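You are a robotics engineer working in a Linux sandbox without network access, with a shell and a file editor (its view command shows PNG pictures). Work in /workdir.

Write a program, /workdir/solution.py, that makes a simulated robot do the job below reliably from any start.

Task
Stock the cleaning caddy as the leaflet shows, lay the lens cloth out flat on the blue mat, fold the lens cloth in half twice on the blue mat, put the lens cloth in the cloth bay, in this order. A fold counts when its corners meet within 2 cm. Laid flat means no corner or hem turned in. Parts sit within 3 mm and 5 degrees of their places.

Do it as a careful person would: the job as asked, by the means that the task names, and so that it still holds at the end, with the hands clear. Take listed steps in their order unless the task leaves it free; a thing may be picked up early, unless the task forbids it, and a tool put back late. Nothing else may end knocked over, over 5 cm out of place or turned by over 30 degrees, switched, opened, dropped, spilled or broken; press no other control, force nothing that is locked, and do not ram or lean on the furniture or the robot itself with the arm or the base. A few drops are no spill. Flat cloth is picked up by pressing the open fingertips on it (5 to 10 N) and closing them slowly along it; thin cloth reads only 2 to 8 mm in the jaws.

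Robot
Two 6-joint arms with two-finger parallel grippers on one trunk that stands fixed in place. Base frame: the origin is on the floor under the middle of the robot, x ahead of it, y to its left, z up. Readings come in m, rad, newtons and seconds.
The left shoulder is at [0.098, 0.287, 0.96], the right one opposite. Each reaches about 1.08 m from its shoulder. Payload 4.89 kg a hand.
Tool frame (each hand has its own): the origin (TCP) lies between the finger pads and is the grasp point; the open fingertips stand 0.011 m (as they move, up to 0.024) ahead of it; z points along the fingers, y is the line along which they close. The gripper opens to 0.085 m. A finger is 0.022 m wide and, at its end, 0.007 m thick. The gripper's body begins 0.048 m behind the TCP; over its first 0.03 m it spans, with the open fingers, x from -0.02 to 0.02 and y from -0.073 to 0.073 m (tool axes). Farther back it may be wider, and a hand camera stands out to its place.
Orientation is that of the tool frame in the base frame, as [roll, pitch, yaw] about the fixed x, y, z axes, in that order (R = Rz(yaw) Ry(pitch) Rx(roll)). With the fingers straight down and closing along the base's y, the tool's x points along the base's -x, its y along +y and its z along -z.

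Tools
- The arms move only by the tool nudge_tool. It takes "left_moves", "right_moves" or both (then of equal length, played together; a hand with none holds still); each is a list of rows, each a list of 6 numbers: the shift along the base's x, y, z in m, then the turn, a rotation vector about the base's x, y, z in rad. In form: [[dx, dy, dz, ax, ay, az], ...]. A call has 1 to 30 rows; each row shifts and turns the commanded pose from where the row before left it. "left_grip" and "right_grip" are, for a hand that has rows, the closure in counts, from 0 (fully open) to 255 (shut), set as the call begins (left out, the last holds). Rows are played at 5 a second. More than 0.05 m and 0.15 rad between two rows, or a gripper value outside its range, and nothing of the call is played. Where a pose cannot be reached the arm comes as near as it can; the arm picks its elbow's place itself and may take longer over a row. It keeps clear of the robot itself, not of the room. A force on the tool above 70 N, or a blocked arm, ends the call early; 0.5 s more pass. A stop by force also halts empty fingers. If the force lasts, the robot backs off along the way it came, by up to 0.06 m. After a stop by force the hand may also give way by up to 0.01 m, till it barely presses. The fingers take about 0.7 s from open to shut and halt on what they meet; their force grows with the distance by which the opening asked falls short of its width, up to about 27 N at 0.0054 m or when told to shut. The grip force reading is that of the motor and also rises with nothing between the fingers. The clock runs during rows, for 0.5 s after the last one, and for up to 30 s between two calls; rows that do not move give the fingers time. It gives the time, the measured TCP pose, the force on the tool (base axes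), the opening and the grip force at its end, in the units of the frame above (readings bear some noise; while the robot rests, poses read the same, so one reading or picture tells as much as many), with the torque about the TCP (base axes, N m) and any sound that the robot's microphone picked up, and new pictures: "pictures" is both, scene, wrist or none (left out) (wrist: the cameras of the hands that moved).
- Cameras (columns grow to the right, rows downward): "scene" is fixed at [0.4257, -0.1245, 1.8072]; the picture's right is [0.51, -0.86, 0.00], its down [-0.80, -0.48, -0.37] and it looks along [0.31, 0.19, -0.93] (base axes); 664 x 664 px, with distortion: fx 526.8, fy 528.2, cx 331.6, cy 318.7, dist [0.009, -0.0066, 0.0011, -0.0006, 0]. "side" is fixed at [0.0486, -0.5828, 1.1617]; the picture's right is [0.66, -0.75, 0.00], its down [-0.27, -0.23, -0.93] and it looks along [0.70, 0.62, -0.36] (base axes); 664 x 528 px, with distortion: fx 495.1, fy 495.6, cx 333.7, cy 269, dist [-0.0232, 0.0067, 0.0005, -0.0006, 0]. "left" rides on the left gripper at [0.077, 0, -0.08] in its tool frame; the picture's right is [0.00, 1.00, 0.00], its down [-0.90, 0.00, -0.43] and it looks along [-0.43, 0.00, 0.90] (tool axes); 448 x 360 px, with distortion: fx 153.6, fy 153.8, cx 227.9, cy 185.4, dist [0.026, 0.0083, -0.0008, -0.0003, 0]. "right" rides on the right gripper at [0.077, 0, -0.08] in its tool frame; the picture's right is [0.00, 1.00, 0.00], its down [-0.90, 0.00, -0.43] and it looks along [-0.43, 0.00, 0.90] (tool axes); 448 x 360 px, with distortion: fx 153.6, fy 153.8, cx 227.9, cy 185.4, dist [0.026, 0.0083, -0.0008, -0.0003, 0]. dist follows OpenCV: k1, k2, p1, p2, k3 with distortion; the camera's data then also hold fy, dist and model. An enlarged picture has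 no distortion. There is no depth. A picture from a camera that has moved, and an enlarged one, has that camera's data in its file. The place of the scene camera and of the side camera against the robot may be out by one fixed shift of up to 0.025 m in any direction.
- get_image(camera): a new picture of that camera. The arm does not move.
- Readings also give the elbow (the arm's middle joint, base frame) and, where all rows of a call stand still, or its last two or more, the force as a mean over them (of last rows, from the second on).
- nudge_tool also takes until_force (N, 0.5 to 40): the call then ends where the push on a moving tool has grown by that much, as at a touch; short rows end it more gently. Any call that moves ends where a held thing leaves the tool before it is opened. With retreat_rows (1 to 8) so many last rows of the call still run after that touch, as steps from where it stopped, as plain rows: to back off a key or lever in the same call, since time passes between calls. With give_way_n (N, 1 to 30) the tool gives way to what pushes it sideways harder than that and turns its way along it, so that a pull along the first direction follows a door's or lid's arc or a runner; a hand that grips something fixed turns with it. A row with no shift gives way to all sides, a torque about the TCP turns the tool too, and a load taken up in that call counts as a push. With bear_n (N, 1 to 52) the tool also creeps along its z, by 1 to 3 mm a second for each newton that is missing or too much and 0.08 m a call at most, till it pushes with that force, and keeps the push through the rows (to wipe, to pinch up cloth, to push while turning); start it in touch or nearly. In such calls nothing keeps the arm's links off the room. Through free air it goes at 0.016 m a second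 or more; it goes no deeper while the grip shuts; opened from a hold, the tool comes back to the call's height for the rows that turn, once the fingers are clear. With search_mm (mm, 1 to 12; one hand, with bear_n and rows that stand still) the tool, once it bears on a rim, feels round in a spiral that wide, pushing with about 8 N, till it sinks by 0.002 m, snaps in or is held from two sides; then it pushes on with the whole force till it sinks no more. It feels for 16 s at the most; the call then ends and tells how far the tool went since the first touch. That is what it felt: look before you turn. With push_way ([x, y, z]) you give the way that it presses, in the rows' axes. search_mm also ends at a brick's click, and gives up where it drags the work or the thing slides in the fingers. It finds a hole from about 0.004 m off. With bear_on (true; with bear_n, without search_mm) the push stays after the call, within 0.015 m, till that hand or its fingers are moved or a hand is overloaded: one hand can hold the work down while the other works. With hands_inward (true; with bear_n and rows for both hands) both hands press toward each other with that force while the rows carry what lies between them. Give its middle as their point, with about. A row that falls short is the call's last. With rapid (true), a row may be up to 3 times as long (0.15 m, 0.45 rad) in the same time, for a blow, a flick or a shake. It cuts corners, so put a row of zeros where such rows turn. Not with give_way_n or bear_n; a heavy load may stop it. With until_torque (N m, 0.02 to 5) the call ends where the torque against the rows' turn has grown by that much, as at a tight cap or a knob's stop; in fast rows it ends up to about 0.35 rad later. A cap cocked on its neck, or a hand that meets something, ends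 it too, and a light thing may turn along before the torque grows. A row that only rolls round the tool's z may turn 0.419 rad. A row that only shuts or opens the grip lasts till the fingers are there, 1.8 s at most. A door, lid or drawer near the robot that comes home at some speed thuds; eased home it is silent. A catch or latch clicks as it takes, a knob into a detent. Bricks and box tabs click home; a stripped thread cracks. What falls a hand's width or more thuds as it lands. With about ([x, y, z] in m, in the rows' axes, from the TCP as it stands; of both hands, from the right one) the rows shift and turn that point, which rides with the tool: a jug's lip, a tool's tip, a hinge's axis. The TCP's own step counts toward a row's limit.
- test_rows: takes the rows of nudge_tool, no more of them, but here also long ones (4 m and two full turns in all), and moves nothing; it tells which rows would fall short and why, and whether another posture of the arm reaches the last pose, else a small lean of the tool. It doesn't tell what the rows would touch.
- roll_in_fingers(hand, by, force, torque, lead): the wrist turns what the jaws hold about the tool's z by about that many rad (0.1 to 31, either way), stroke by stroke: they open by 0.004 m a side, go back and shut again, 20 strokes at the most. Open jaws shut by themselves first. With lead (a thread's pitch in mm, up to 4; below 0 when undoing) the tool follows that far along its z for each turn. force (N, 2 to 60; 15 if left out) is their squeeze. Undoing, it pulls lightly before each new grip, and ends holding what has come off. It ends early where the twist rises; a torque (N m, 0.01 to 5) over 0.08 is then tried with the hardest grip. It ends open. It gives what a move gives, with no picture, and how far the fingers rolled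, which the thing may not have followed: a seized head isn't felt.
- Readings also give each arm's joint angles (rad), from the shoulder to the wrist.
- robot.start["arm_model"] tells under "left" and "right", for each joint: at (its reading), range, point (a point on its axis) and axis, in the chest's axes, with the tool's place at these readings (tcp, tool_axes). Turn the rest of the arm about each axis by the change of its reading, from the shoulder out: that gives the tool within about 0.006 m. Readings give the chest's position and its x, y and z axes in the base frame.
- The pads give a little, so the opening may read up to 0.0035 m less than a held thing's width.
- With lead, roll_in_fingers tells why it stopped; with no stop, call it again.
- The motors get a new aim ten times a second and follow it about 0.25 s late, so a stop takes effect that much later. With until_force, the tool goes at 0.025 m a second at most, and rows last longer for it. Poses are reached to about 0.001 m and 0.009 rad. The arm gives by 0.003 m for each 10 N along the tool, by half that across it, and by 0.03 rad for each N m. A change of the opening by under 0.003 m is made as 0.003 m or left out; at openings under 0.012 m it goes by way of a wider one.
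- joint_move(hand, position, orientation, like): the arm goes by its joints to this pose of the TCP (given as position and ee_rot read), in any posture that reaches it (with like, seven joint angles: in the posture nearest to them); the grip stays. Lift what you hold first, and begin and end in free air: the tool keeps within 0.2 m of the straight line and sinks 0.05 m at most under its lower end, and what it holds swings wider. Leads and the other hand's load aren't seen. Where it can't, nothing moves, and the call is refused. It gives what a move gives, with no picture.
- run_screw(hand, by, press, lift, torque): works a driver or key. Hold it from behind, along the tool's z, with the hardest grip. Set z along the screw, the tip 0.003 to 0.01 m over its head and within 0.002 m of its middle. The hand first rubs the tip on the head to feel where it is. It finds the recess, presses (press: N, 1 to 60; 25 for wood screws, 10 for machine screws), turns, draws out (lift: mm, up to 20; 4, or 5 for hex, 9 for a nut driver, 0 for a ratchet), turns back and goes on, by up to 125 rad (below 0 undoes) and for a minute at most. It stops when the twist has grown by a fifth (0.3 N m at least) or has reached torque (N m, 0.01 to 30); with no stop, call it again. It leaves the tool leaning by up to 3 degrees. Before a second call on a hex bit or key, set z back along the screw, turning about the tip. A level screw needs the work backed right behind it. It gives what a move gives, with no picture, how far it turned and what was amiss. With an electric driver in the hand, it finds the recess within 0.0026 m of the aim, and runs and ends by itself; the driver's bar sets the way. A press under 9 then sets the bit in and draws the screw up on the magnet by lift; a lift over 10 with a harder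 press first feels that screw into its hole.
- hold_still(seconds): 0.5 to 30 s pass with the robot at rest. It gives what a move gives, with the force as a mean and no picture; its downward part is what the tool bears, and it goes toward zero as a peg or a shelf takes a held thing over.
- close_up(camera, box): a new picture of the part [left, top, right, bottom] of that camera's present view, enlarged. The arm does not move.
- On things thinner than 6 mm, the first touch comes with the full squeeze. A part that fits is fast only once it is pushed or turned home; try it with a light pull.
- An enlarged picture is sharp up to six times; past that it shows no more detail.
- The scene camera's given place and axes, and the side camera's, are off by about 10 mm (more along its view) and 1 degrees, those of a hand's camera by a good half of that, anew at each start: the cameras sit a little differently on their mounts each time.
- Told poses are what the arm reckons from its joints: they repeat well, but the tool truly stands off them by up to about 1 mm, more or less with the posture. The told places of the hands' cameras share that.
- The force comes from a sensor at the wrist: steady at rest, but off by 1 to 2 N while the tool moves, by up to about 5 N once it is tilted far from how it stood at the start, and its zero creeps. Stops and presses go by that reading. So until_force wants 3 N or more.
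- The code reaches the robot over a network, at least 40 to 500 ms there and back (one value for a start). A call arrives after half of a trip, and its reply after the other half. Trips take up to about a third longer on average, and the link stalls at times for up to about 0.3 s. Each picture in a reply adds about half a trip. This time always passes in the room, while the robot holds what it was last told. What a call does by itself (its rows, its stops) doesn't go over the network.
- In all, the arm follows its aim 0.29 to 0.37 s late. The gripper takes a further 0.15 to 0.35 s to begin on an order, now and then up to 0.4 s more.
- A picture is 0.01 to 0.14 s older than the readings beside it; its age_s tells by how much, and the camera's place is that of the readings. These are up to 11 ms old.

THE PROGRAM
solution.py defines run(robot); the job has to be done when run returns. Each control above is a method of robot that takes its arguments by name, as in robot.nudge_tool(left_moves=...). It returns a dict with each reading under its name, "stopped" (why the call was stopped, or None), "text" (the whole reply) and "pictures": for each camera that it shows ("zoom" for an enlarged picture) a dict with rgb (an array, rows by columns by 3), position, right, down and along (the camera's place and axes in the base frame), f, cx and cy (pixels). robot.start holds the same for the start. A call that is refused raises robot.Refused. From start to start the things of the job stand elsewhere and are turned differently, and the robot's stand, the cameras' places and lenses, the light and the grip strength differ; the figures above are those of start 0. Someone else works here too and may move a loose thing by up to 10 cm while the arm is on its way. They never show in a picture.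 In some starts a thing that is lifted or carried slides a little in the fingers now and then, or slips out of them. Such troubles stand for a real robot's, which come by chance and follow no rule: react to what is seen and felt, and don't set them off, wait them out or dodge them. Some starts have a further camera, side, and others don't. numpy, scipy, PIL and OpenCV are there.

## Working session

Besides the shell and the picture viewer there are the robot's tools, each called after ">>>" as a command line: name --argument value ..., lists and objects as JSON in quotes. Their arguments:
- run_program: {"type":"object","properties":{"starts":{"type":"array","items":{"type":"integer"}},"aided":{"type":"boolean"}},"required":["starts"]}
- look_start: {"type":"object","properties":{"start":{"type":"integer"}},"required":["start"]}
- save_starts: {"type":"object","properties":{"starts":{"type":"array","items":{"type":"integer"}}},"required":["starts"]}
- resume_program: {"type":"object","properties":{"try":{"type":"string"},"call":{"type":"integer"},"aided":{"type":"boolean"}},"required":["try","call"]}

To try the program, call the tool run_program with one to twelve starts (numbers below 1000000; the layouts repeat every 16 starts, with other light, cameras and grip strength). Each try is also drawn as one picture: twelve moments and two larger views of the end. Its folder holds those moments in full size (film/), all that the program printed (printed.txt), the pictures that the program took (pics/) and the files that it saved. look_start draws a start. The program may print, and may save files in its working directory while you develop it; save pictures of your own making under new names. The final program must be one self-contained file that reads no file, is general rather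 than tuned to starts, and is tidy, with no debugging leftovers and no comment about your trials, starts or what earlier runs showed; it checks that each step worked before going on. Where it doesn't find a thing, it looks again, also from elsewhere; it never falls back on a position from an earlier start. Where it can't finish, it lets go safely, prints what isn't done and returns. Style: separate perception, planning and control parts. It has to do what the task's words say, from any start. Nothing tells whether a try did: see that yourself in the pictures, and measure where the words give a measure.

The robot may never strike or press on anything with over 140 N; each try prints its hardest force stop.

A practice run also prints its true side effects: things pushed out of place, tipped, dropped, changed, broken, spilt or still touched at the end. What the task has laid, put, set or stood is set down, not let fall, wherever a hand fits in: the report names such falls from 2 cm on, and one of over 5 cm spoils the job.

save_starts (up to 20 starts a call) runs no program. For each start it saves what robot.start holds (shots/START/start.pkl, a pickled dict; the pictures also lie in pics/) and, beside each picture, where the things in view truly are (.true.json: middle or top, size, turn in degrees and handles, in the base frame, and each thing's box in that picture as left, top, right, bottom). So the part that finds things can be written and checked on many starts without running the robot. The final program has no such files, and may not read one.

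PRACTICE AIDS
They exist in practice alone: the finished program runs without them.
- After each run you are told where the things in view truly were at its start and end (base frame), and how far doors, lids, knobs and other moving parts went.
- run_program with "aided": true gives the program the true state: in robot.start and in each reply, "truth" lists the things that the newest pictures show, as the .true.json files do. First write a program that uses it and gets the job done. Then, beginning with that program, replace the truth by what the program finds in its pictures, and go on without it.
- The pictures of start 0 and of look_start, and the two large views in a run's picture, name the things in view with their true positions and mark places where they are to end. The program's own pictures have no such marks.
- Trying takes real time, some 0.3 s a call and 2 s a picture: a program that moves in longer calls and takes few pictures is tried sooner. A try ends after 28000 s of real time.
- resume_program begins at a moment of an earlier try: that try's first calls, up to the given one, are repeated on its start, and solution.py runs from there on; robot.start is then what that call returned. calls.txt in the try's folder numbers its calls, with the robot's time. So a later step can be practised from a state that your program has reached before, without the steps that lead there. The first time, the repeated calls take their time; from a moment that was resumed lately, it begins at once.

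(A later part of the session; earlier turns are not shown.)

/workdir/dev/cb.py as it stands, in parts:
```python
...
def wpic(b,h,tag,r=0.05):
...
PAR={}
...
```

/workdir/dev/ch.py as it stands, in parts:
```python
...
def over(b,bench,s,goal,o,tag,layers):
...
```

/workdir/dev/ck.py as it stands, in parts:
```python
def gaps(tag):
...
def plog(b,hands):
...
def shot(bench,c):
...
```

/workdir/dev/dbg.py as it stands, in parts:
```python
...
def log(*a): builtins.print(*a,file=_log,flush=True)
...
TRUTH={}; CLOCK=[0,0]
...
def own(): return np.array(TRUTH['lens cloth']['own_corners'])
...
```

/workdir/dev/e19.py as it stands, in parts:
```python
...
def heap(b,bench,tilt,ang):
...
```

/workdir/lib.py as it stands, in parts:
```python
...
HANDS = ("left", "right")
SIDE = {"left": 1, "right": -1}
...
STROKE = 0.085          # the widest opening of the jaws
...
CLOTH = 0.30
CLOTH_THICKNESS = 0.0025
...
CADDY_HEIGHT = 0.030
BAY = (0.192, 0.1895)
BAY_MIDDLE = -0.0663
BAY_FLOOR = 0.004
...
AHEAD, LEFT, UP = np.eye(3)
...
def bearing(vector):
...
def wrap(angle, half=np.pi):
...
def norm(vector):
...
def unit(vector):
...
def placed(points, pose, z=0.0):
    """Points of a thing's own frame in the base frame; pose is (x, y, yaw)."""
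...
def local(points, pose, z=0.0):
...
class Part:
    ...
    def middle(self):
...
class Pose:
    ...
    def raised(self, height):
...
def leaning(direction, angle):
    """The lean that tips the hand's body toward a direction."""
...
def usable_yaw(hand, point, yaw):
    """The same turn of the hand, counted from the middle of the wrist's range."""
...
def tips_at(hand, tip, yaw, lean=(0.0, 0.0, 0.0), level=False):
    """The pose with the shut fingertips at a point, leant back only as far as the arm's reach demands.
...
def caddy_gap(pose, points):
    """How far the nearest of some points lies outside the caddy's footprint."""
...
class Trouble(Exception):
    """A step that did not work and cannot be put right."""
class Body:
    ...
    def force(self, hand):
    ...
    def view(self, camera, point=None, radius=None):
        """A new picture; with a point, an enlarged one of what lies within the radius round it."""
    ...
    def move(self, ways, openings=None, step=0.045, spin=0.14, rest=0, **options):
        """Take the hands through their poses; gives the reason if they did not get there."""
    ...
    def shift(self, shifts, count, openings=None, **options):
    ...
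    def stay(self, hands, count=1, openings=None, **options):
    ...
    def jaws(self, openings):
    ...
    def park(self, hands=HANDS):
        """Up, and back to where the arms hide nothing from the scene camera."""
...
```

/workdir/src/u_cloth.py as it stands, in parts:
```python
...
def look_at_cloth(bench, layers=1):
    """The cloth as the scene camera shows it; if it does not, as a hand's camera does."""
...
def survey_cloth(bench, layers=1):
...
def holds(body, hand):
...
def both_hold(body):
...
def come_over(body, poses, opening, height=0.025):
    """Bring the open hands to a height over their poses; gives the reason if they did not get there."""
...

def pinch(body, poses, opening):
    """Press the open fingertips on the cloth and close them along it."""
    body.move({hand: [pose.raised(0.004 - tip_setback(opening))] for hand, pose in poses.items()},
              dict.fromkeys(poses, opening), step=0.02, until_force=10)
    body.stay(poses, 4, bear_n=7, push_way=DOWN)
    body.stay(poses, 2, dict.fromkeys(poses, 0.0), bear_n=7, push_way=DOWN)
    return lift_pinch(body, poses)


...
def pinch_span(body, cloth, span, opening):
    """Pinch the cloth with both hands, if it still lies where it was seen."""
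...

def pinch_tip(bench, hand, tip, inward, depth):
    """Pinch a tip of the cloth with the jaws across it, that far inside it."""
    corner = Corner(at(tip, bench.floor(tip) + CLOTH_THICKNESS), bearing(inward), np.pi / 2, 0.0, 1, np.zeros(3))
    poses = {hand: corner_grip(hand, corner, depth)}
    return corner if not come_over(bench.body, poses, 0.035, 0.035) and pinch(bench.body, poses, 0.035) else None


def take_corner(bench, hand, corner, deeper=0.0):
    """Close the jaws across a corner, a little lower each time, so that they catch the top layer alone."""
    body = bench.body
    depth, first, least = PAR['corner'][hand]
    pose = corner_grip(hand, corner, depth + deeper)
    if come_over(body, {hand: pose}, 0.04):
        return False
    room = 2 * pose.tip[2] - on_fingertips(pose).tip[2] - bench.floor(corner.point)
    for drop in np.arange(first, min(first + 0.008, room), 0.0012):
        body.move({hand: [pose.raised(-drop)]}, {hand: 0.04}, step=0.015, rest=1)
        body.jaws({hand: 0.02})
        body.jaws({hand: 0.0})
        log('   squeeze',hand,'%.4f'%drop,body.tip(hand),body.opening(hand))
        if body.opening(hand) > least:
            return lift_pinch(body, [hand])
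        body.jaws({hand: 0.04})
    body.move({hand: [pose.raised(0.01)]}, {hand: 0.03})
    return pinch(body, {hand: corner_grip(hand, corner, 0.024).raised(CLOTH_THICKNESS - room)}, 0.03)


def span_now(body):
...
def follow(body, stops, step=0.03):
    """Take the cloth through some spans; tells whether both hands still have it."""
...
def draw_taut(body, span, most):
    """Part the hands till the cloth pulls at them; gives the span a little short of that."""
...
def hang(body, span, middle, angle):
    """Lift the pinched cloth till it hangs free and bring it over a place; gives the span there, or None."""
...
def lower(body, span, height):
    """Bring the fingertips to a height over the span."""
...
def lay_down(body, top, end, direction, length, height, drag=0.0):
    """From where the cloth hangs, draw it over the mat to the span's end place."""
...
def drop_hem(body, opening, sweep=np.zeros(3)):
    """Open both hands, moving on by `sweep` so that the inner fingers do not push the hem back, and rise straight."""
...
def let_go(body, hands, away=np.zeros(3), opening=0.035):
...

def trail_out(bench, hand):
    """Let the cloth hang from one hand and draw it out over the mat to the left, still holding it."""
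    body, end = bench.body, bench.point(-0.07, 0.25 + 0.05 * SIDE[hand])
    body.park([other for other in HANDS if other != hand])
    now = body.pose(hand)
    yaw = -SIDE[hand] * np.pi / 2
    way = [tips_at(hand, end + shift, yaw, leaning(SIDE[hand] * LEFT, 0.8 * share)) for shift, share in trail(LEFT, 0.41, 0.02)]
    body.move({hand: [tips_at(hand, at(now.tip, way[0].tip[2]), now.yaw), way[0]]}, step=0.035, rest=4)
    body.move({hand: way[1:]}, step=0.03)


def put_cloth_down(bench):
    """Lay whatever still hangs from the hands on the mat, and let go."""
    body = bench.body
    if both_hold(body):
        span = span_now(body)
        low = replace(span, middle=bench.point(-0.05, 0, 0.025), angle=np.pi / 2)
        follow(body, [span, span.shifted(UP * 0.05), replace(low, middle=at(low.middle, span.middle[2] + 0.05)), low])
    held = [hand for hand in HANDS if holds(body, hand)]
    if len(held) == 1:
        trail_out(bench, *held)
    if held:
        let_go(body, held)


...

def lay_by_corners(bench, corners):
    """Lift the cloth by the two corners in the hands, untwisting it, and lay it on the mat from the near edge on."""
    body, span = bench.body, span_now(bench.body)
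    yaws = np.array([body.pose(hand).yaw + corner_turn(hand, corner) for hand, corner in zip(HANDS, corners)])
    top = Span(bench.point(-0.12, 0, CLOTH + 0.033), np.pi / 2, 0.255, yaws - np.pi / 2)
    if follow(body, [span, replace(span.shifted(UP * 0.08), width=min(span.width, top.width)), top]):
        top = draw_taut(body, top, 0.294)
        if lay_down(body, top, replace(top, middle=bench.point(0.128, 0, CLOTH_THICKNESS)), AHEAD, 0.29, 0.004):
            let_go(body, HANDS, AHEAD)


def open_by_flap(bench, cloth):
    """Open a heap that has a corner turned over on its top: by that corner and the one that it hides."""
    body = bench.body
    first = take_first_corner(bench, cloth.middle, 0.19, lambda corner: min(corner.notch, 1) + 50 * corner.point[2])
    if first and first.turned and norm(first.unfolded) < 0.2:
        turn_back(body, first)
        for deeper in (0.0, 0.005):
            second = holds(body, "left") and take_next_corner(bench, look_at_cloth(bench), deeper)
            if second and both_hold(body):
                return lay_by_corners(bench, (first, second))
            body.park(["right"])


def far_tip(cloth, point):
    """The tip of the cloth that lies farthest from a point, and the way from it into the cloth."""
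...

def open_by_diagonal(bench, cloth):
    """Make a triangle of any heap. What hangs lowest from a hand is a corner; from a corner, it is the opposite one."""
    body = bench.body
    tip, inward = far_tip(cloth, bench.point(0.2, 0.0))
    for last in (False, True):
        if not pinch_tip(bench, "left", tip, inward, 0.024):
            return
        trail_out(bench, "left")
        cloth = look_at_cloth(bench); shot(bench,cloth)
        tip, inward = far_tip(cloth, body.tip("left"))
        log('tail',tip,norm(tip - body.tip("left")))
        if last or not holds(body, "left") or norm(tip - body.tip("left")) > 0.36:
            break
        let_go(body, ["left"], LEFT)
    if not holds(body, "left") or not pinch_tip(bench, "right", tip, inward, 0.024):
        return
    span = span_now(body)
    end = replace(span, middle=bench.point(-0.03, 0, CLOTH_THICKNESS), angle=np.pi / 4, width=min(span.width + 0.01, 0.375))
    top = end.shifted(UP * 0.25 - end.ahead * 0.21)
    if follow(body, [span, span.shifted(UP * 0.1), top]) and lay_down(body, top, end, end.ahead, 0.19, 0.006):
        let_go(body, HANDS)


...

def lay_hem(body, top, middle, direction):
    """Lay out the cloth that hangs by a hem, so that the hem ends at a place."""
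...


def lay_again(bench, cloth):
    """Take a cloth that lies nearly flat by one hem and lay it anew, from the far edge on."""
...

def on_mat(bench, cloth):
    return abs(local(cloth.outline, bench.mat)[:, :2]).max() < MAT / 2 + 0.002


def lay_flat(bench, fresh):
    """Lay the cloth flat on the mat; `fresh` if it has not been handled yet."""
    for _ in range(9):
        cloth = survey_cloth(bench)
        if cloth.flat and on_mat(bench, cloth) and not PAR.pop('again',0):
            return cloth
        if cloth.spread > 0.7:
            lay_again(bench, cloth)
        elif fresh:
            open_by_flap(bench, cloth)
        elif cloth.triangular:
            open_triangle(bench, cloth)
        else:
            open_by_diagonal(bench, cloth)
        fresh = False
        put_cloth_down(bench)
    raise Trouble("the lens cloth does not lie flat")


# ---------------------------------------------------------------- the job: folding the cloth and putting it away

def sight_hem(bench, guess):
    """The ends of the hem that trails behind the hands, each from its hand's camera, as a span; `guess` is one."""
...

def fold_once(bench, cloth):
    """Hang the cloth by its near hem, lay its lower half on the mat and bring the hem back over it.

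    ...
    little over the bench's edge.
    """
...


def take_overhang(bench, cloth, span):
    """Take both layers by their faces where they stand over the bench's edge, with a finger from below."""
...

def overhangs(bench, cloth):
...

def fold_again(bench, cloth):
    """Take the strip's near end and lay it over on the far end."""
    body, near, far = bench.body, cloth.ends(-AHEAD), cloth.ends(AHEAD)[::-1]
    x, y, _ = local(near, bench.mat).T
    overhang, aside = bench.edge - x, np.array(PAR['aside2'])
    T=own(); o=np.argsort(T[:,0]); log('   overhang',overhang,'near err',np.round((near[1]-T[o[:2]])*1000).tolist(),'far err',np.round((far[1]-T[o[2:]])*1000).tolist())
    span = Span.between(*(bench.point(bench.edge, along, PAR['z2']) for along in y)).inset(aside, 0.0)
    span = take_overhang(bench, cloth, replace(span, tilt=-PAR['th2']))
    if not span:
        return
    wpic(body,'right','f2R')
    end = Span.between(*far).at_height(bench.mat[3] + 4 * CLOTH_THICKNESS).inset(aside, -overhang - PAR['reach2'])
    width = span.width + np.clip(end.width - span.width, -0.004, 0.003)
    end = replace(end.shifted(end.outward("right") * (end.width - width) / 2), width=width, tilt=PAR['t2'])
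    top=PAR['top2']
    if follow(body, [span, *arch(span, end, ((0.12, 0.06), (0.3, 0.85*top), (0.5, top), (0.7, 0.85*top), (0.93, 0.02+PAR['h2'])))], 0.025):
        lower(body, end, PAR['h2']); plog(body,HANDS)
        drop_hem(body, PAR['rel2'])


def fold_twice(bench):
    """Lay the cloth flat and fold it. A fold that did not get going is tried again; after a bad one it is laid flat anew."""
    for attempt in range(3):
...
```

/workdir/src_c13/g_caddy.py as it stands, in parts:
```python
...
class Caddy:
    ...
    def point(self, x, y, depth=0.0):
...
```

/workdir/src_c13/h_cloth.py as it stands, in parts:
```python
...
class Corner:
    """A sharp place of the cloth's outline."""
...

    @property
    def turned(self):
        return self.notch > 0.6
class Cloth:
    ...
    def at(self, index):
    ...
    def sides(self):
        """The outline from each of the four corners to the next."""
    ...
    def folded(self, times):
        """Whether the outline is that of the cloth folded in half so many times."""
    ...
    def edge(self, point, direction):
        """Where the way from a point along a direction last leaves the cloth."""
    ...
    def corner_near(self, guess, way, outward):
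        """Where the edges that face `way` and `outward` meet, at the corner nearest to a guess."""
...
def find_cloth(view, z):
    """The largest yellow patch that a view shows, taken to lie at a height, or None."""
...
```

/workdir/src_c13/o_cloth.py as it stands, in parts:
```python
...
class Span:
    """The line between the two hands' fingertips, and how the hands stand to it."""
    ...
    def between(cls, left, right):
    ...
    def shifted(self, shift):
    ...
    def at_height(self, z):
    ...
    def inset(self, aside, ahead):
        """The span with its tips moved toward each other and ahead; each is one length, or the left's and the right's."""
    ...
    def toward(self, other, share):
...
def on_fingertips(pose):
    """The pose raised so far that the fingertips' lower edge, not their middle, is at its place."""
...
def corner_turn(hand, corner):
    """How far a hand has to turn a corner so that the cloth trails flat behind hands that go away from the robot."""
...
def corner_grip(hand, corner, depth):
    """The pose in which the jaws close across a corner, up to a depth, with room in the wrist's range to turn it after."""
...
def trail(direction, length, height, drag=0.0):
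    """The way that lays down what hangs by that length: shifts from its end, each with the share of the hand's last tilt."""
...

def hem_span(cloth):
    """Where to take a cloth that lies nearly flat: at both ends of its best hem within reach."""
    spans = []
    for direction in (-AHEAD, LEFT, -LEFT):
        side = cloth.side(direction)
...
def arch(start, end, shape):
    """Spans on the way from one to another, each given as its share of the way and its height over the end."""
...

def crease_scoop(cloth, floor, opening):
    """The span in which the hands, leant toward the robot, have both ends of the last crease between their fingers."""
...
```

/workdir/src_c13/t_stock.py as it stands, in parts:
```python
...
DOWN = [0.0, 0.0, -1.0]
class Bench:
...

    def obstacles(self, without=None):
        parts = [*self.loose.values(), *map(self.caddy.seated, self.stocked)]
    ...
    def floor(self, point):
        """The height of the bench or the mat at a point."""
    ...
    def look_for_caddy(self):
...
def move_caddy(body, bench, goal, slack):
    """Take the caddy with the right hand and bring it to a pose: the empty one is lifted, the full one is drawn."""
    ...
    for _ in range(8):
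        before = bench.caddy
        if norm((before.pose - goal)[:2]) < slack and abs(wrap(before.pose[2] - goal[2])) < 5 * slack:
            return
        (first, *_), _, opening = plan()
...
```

View /workdir/v/a.png

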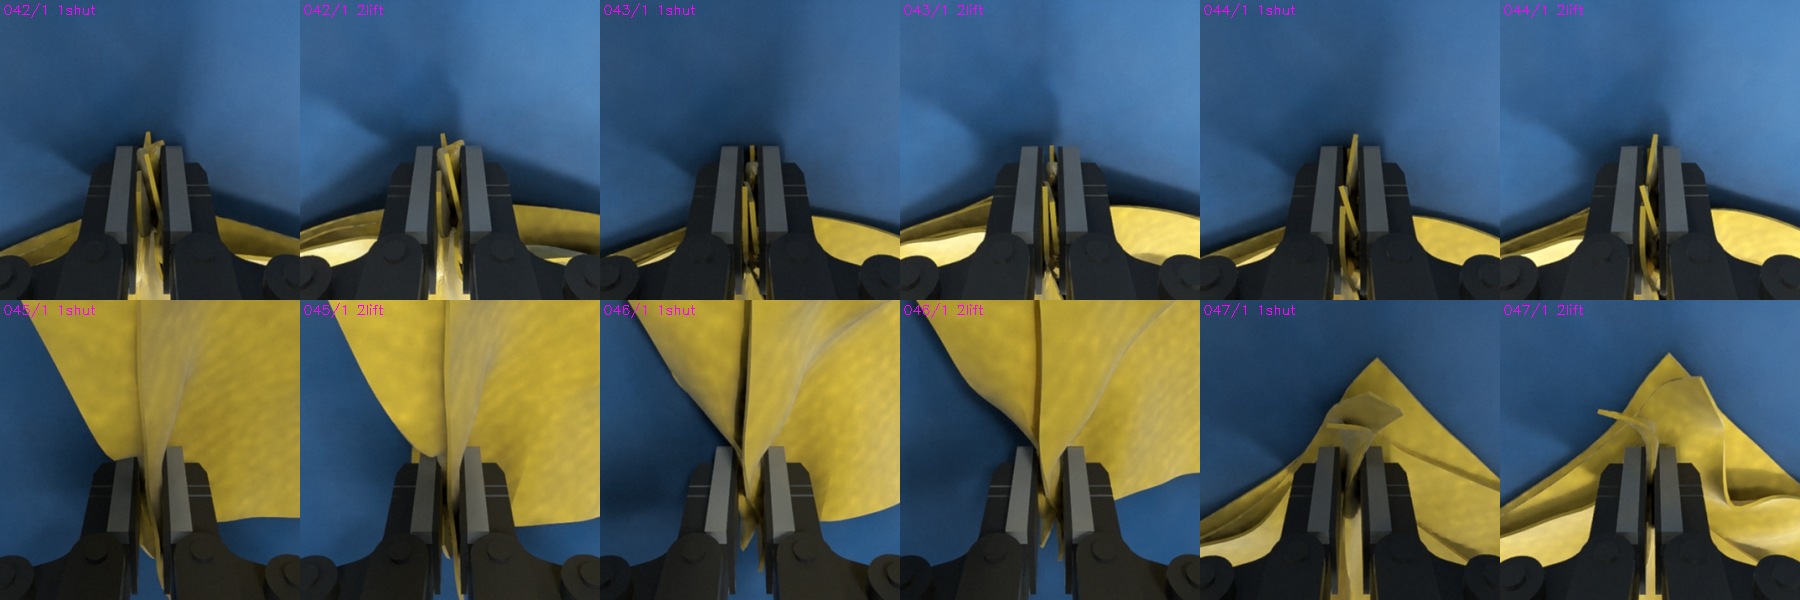

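```bash
cd /workdir && python3 - <<'E'
p='src/u_cloth.py'; s=open(p).read()
def cut(s,a,b):
    i=s.index(a); j=s.index(b,i) if b else len(s); return s[:i],s[j:]
# pinch with a force
s=s.replace('''def pinch(body, poses, opening):''','''def pinch(body, poses, opening, force=7):''')
s=s.replace('''    body.stay(poses, 4, bear_n=7, push_way=DOWN)
    body.stay(poses, 2, dict.fromkeys(poses, 0.0), bear_n=7, push_way=DOWN)''','''    body.stay(poses, 5, bear_n=force, push_way=DOWN)
    body.stay(poses, 2, dict.fromkeys(poses, 0.0), bear_n=force, push_way=DOWN)''')
a,b=cut(s,'def pinch_tip(','def take_corner(')
s=a+'''def pinch_tip(bench, hand, tip, inward, depth, opening):
    """Pinch a tip of the cloth with the jaws across it, that far inside it; gives it as a corner, or None."""
    corner = Corner(at(tip, bench.floor(tip) + CLOTH_THICKNESS), bearing(inward), np.pi / 2, 0.0, 1, np.zeros(3))
    poses = {hand: corner_grip(hand, corner, depth)}
    return corner if not come_over(bench.body, poses, opening, 0.035) and pinch(bench.body, poses, opening, 9) else None


'''+b
a,b=cut(s,'def trail_out(','def put_cloth_down(')
s=a+'''def trail_out(bench, hand):
    """Let the cloth hang from one hand and draw it out over the mat to the left, still holding it."""
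    body, end = bench.body, bench.point(-0.07, 0.25 + 0.05 * SIDE[hand])
    body.park([other for other in HANDS if other != hand])
    now, yaw = body.pose(hand), -SIDE[hand] * np.pi / 2
    room = min(1.0, (caddy_gap(bench.caddy.pose, end[None]) - 0.14) / 0.43)
    way = [tips_at(hand, end + shift * [1, room, 1], yaw, leaning(SIDE[hand] * LEFT, 0.8 * share)) for shift, share in trail(LEFT, 0.41, 0.02)]
    body.move({hand: [tips_at(hand, at(now.tip, way[0].tip[2]), now.yaw), way[0]]}, step=0.035, rest=4)
    body.move({hand: way[1:]}, step=0.03)


'''+b
s=s.replace("low = replace(span, middle=bench.point(-0.05, 0, 0.025), angle=np.pi / 2)","low = replace(span, middle=bench.point(-0.05, 0.1, 0.025), angle=np.pi / 2)")
a,b=cut(s,'def lay_by_corners(','def open_by_flap(')
s=a+'''def lay_by_corners(bench, turns):
    """Lift the cloth by the two corners in the hands, turning each so far, and lay it on the mat from the near edge on."""
    body, span = bench.body, span_now(bench.body)
    yaws = np.array([body.pose(hand).yaw for hand in HANDS]) + turns
    top = Span(bench.point(-0.12, 0, CLOTH + 0.033), np.pi / 2, min(span.width + 0.03, 0.25), yaws - np.pi / 2)
    if follow(body, [span, replace(span.shifted(UP * 0.08), width=min(span.width, top.width)), top]):
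        top = draw_taut(body, top, 0.294)
        if lay_down(body, top, replace(top, middle=bench.point(0.128, 0, CLOTH_THICKNESS)), AHEAD, 0.29, 0.004):
            let_go(body, HANDS, AHEAD)


'''+b
s=s.replace("return lay_by_corners(bench, (first, second))","return lay_by_corners(bench, [corner_turn(\"left\", first), corner_turn(\"right\", second)])")
a,b=cut(s,'def open_by_diagonal(','def lay_hem(')
s=a+'''def take_diagonal(bench, cloth):
    """Take two opposite corners of any heap. What hangs lowest from a hand is a corner; from a corner, the opposite one."""
    body = bench.body
    tip, inward = far_tip(cloth, bench.point(0.25, -0.35))
    for _ in range(3):
        if not pinch_tip(bench, "left", tip, inward, 0.028, 0.045):
            return False
        trail_out(bench, "left")
        cloth = look_at_cloth(bench); shot(bench,cloth)
        tip, inward = far_tip(cloth, body.tip("left"))
        log('tail',tip,norm(tip - body.tip("left")))
        if not holds(body, "left"):
            return False
        if norm(tip - body.tip("left")) > 0.36:
            return bool(pinch_tip(bench, "right", tip, inward, 0.034, 0.05))
        let_go(body, ["left"], LEFT)
    return False


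def open_by_diagonal(bench, cloth):
    """Open any heap: lay it as a triangle, keep one end of the long side and take the upper layer's tip."""
    body = bench.body
    if not take_diagonal(bench, cloth):
        return
    span = span_now(body)
    end = replace(span, middle=bench.point(-0.16, 0.03, CLOTH_THICKNESS), angle=np.pi / 2, width=min(span.width, 0.365))
    top = end.shifted(UP * 0.25 + AHEAD * 0.21)
    if not follow(body, [span, span.shifted(UP * 0.1), top]) or not lay_down(body, top, end, -AHEAD, 0.2, 0.008):
        return
    let_go(body, ["right"], -LEFT)
    body.park(["right"])
    cloth = look_at_cloth(bench, 2); shot(bench,cloth)
    apex, _ = far_tip(cloth, end.middle - AHEAD)
    corner = holds(body, "left") and pinch_tip(bench, "right", apex, -AHEAD, PAR['apex'], 0.035)
    if corner and both_hold(body):
        lay_by_corners(bench, [-np.pi / 4, corner_turn("right", corner)])


'''+b
a,b=cut(s,'def lay_hem(','def on_mat(')
s=a+'''def lay_again(bench, cloth, directions):
    """Take a cloth that lies nearly flat by the hem on one of some sides and lay it anew, from the far edge on."""
    body, span = bench.body, hem_span(cloth, directions)
    top = pinch_span(body, cloth, span, 0.045) and hang(body, span, bench.point(0.15, 0, 0.3), np.pi / 2)
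    if top and lay_down(body, top, replace(top, middle=bench.point(-0.13, 0, CLOTH_THICKNESS)), -AHEAD, 0.266, PAR['ha'], 0.03):
        drop_hem(body, 0.05, -AHEAD * PAR['sweepa'])


'''+b
a,b=cut(s,'def lay_flat(','# ---------------------------------------------------------------- the job: folding')
s=a+'''def lay_flat(bench, fresh):
    """Lay the cloth flat on the mat; `fresh` if it has not been handled yet."""
    hems = (-AHEAD, LEFT, -LEFT)
    for _ in range(12):
        cloth = survey_cloth(bench)
        if cloth.flat and on_mat(bench, cloth) and not PAR.get('again'):
            return cloth
        if cloth.spread > 0.7:
            lay_again(bench, cloth, hems[1:] if PAR.pop('again',0) else hems)
            hems = (LEFT, -LEFT)
        else:
            (open_by_flap if fresh else open_by_diagonal)(bench, cloth)
            hems = (-AHEAD, LEFT, -LEFT)
        fresh = False
        put_cloth_down(bench)
    raise Trouble("the lens cloth does not lie flat")


'''+b
a,b=cut(s,'def fold_once(','def take_overhang(')
s=a+'''def lay_lower_half(bench, top, start):
    """Draw the hanging cloth's lower half out from a place; gives the hands' span and the hem that trails, or None."""
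    way = [replace(top, middle=start + top.ahead * ahead + UP * up) for ahead, up in PAR['way1']]
    if not follow(bench.body, [span_now(bench.body), *way], 0.025):
        return None
    bench.body.stay(HANDS, 1)
    return way[-1], sight_hem(bench, replace(top, middle=start - top.ahead * 0.022 - UP * CLOTH_THICKNESS, width=top.width + 0.024))


def fold_once(bench, cloth):
    """Hang the cloth by its near hem, lay its lower half on the mat and bring the hem back over it.

    That way the pinched hem is not turned over. The strip ends with its crease to the left and its near end a
    little over the bench's edge. The weave makes the cloth trail to one side, and the corner on the other side
    of the pinched hem stand out farther.
    """
    body, span = bench.body, Span.between(*cloth.ends(-AHEAD)).inset(0.012, 0.0115)
    place = bench.point(bench.edge + PAR['x1'], np.clip(-bench.mat[1], -0.1, 0.1) - 0.055, 2 * CLOTH_THICKNESS)
    start = place + AHEAD * 0.0065
    top = pinch_span(body, cloth, span, 0.045) and hang(body, span, start - LEFT * 0.08 + UP * 0.296, np.pi + bench.mat[2])
    for _ in range(3):
        laid = top and lay_lower_half(bench, top, start)
        if not laid:
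            return
        span, hem = laid
        drift, miss = (hem.middle - start) @ AHEAD, (hem.middle - place) @ AHEAD
        log('   seen drift %.4f miss %.4f'%(drift,miss))
        if abs(miss) < 0.0055:
            break
        start = start - AHEAD * miss
    end = hem.inset(0.012, PAR['reach1'][::1 if drift < 0 else -1]).at_height(start[2])
    end = replace(end, twists=top.twists, width=top.width + np.clip(end.width - top.width, -0.005, 0.004))
    if follow(body, [span, *arch(span, end, ((0.4, 0.085), (0.86, 0.02+PAR['h1'])))], 0.025):
        lower(body, end, PAR['h1'])
        drop_hem(body, PAR['rel1'], -end.ahead * PAR['sweep1'])


'''+b
a,b=cut(s,'def fold_again(','def fold_twice(')
s=a+'''def fold_again(bench, cloth):
    """Take the strip's near end, draw the strip to where its far end is in easy reach, and lay the near end over on it."""
    body, overhang, aside = bench.body, overhangs(bench, cloth), np.array(PAR['aside2'])
    log('   overhang',overhang)
    ends = [bench.point(bench.edge, y, PAR['z2']) for y in local(cloth.ends(-AHEAD), bench.mat)[:, 1]]
    span = take_overhang(bench, cloth, replace(Span.between(*ends).inset(aside, 0.0), tilt=-PAR['th2']))
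    drawn = span and span.shifted(-AHEAD * np.clip(span.middle[0] - PAR['pull2'], 0.03, 0.09))
    if not span or not follow(body, [span, drawn], 0.015):
        return
    body.stay(HANDS, 1)
    far = look_at_cloth(bench, 2).ends(AHEAD)[::-1]
    T=own(); o=np.argsort(T[:,0]); log('   overhang far err',np.round((far[1]-T[o[2:]])*1000).tolist(),far[0]-far[1]); gaps('pull')
    end = Span.between(*far).at_height(bench.mat[3] + 4 * CLOTH_THICKNESS).inset(aside, -overhang - PAR['reach2'])
    width = span.width + np.clip(end.width - span.width, -0.004, 0.003)
    end = replace(end.shifted(end.outward("right") * (end.width - width) / 2), width=width, tilt=PAR['t2'])
    top=PAR['top2']
    if follow(body, [drawn, *arch(drawn, end, ((0.12, 0.06), (0.3, 0.85*top), (0.5, top), (0.7, 0.85*top), (0.93, 0.02+PAR['h2'])))], 0.025):
        lower(body, end, PAR['h2']); plog(body,HANDS)
        drop_hem(body, PAR['rel2'], end.ahead * PAR['sweep2'])


'''+b
a,b=cut(s,'def fold_twice(',None)
s=a+'''def fold_twice(bench, fresh):
    """Lay the cloth flat and fold it; tells whether that worked. A fold that did not get going is tried again."""
    cloth = lay_flat(bench, fresh)
    for _ in range(5):
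        if cloth.flat:
            fold_once(bench, cloth)
        elif cloth.folded(1) and overhangs(bench, cloth).min() > 0.003:
            fold_again(bench, cloth)
        else:
            break
        put_cloth_down(bench)
        cloth = survey_cloth(bench, 2)
    return cloth.folded(2) and on_mat(bench, cloth)


def gather_corner(bench, hand, guess, ahead):
    """Sweep all layers of a far corner of the folded cloth together between the wide open jaws."""
    body, outward = bench.body, SIDE[hand] * np.cross(UP, ahead)
    if come_over(body, {hand: sweep_grip(hand, guess, ahead)}, STROKE, 0.04):
        return False
    cloth = find_cloth(body.view(hand, guess, 0.08), guess[2] + CLOTH_THICKNESS)
    corner = cloth and at(cloth.corner_near(guess, ahead, outward), guess[2])
    if not cloth or norm(corner - guess) > 0.03:
        return False
    log('   corner',hand,np.round((corner-guess)*1000),*(np.round((own()-corner)*1000).astype(int) if hand=='right' else []))
    pose = sweep_grip(hand, corner, ahead)
    body.move({hand: [pose.raised(0.03)]})
    return pinch(body, {hand: pose}, STROKE, 10)


def lift_folded(bench, cloth):
    """Take the folded cloth by its far corners, the loose ones last, and lift it till it hangs; gives the span, or None."""
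    body = bench.body
    right, left = (at(end, bench.mat[3]) for end in cloth.ends(AHEAD))
    ahead = Span.between(left, right).ahead
    if not gather_corner(bench, "left", left, ahead):
        return None
    now = body.pose("left")
    body.move({"left": [tips_at("left", now.tip - UP * 0.008, now.yaw, leaning(LEFT, 0.45))]})
    if not gather_corner(bench, "right", right, ahead) or not both_hold(body):
        let_go(body, HANDS)
        return None
    wpic(body,'right','k1')
    span = replace(span_now(body), splay=np.array([PAR['kspl'], 0.0]))
    top = replace(span, middle=at(span.middle - ahead * 0.11, bench.mat[3] + 0.2), tilt=-PAR['kt'])
    if not follow(body, [span, span.toward(top, 0.3), top], 0.025):
        return None
    plog(body,HANDS); gaps('hang'); log('   centre',np.array(TRUTH['lens cloth']['centre'])-top.middle,'width',top.width)
    return top


def lay_in_bay(bench, top):
    """Lower the hanging cloth's crease into the bay at its end wall and lay the cloth toward the wells."""
    body, caddy = bench.body, bench.caddy
    end = replace(top, middle=caddy.point(0, BAY_MIDDLE + PAR['end3'], CADDY_HEIGHT - BAY_FLOOR - CLOTH_THICKNESS),
                  angle=wrap(caddy.pose[2] + np.pi), tilt=0.0)
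    way = [replace(end.shifted(UP * up - end.ahead * back), tilt=share * top.tilt)
           for back, up, share in ((0.11, 0.2, 1), (0.11, 0.15, 1), (0.13, 0.125, 1), (0.105, 0.095, 0.9), (0.035, 0.035, 0.3), (0.003, 0.015, 0))]
    if follow(body, [top, *way], 0.025):
        lower(body, end, PAR['h3']); plog(body,HANDS)
        log('   bay',[body.force(h) for h in HANDS],np.array(TRUTH['lens cloth']['centre'])-end.middle)
        if PAR['unpinch']:
            body.stay(['right'],3,bear_n=PAR['unpinch'],push_way=DOWN); body.stay(['right'],3,{'right':PAR['rel3']},bear_n=PAR['unpinch'],push_way=DOWN)
        drop_hem(body, PAR['rel3'])
        log('   bay',[body.force(h) for h in HANDS])
        if PAR['pat']:
            body.view('right'); gaps('f2')
            p=end.poses()['right']; body.move({'right':[p.raised(0.04)]},{'right':0.0},rest=2); body.move({'right':[p.raised(0.004)]},until_force=4); body.shift({'right':UP*0.04},3)


def in_bay(caddy, cloth):
    beyond = abs(local(cloth.outline, caddy.pose)[:, :2] - [0, BAY_MIDDLE]) - np.array(BAY) / 2
    log('beyond',beyond.max(0))
    return beyond.max() < 0.008


def put_away(bench):
    """Draw the caddy beside the folded cloth, where both hands reach its bay, and lay the cloth in; tells whether it is in."""
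    body = bench.body
    for _ in range(4):
        cloth = survey_cloth(bench, 2)
        bench.look_for_caddy()
        if not cloth.folded(2) or in_bay(bench.caddy, cloth):
            return in_bay(bench.caddy, cloth)
        goal = beside_cloth(bench.mat, cloth)
        if not bench.caddy_at(goal, 0.018):
            move_caddy(body, bench, goal, 0.018)
            cloth = survey_cloth(bench, 2)
        top = lift_folded(bench, cloth)
        if top:
            lay_in_bay(bench, top)
        put_cloth_down(bench)
    return in_bay(bench.caddy, survey_cloth(bench, 2))
'''
open(p,'w').write(s)

p='src/o_cloth.py'; s=open(p).read()
s=s.replace('''def hem_span(cloth):
    """Where to take a cloth that lies nearly flat: at both ends of its best hem within reach."""
    spans = []
    for direction in (-AHEAD, LEFT, -LEFT):''','''def hem_span(cloth, directions):
    """Where to take a cloth that lies nearly flat: at both ends of the best hem within reach on some sides."""
    spans = []
    for direction in directions:''')
s=s[:s.index('def crease_scoop(')]+'''def sweep_grip(hand, corner, ahead):
    """The pose in which the wide open jaws stand beside both edges of a far corner, with the camera outside it."""
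    inward = -unit(ahead + SIDE[hand] * np.cross(UP, ahead))
    return on_fingertips(tips_at(hand, corner + inward * PAR['kd'][hand], usable_yaw(hand, corner, bearing(inward)), level=True))


def beside_cloth(mat, cloth):
    """The caddy's pose to the right of the folded cloth, with its bay toward the robot."""
    return np.array([*placed([-0.045, local(cloth.outline, mat)[:, 1].min() - 0.155, 0], mat)[:2], mat[2] - np.pi / 2])
'''
open(p,'w').write(s)

p='src/t_stock.py'; s=open(p).read()
s=s.replace('''        before = bench.caddy
        if norm((before.pose - goal)[:2]) < slack and abs(wrap(before.pose[2] - goal[2])) < 5 * slack:
            return''','''        before = bench.caddy
        if bench.caddy_at(goal, slack):
            return''')
s=s.replace('''    def obstacles(self, without=None):''','''    def caddy_at(self, pose, slack):
        return norm((self.caddy.pose - pose)[:2]) < slack and abs(wrap(self.caddy.pose[2] - pose[2])) < 5 * slack

    def obstacles(self, without=None):''')
open(p,'w').write(s)
p='src/h_cloth.py'; s=open(p).read()
a,b=cut(s,'    @property\n    def longest','    @property\n    def flat'); open(p,'w').write(a+b)
E
cat src/g_caddy.py; grep -n combinations src/*.py
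```

```text
# ---------------------------------------------------------------- perception: the caddy

@dataclass
class Caddy:
    pose: np.ndarray    # x, y, yaw
    top: float
    score: float = 0.0

    def point(self, x, y, depth=0.0):
        return placed([x, y, -depth], self.pose, self.top)

    def seated(self, kind):
        return Part(kind, self.point(*kind.well, WELL_DEPTH), about_z(self.pose[2]))


def caddy_outline(step, filled=()):
    """Points and directions of the edges on the caddy's top, in its own frame."""
    shapes = [rectangle(0, 0, CADDY, 0), rectangle(0, BAY_MIDDLE, BAY, 0)]
    pieces = [along_outline(shape, 2 * step) for shape in shapes]
    for kind in KINDS:
        if kind in filled:
            continue
        if kind.length:
            rim = rectangle(*kind.well, (2 * kind.radius + 0.002, kind.length + 0.002), -0.001)
        else:
            rim = circle(*kind.well, kind.radius + 0.0012, -0.001, int(2 * np.pi * kind.radius / step))
        pieces.append(along_outline(rim, step))
    return np.vstack([points for points, _ in pieces]), np.vstack([directions for _, directions in pieces])


def fit_caddy(guess, view, reach, filled=()):
    """The caddy near a guess, by the edges on its top."""
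    points, directions = caddy_outline(0.005, filled)
    caddy = guess
    for motions, reaches in (([0, 1, 5], [reach, reach, 7 * reach]), ([0, 1, 5, 2], [0.0015, 0.0015, 0.01, 0.0007])):
        twist, score = align(view, placed(points, caddy.pose, caddy.top), directions @ about_z(caddy.pose[2]).T,
                             caddy.point(0, 0), np.eye(6)[motions], reaches)
        caddy = Caddy(caddy.pose + twist[[0, 1, 5]], caddy.top + twist[2], score)
    return caddy


def search_caddy(view, middle, span, top, filled=()):
    """The best match for the caddy with its middle within `span` (x, y) of a point."""
    cell, margin, turns = 0.002, 0.2, 12
    xs, ys = (middle[k] + np.arange(-span[k] - margin, span[k] + margin, cell) for k in (0, 1))
    pixels = view.pixel(np.stack(np.meshgrid(xs, ys, [top], indexing="ij"), axis=-1)[:, :, 0])
    plan = cv2.GaussianBlur(np.log(view.sample(pixels).mean(axis=-1) + 20), (0, 0), 0.7)
    along_x, along_y = np.gradient(plan)
    steps = []
    for angle in np.arange(turns) * np.pi / turns:
        across = abs(along_y * np.cos(angle) - along_x * np.sin(angle))
        along = abs(along_x * np.cos(angle) + along_y * np.sin(angle))
        step = np.tanh(np.maximum(across - 2 * along, 0) / 0.04) * view.shows(pixels)
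        steps.append(np.ascontiguousarray(cv2.dilate(step.astype(np.float32), np.ones((4, 4)))[::2, ::2]))
    points, directions = caddy_outline(0.012, filled)
    edge = int(margin / cell / 2)
    rows, columns = np.array(steps[0].shape) - 2 * edge
    guesses = []
    for yaw in np.arange(0, 2 * np.pi, np.pi / 45):
        cells = np.rint(placed(points, (0, 0, yaw))[:, :2] / cell / 2).astype(int) + edge
        kinds = np.rint((np.arctan2(directions[:, 1], directions[:, 0]) + yaw) / np.pi * turns).astype(int) % turns
        votes = sum(steps[k][i:i + rows, j:j + columns] for k, (i, j) in zip(kinds, cells))
        i, j = np.unravel_index(votes.argmax(), votes.shape)
        guesses.append(Caddy(np.array([xs[2 * (i + edge)], ys[2 * (j + edge)], wrap(yaw)]), top, votes[i, j]))
    guesses.sort(key=lambda caddy: -caddy.score)
    return max((fit_caddy(guess, view, 0.007, filled) for guess in guesses[:4]), key=lambda caddy: caddy.score)

src/a_head.py:7:from itertools import combinations, product
```

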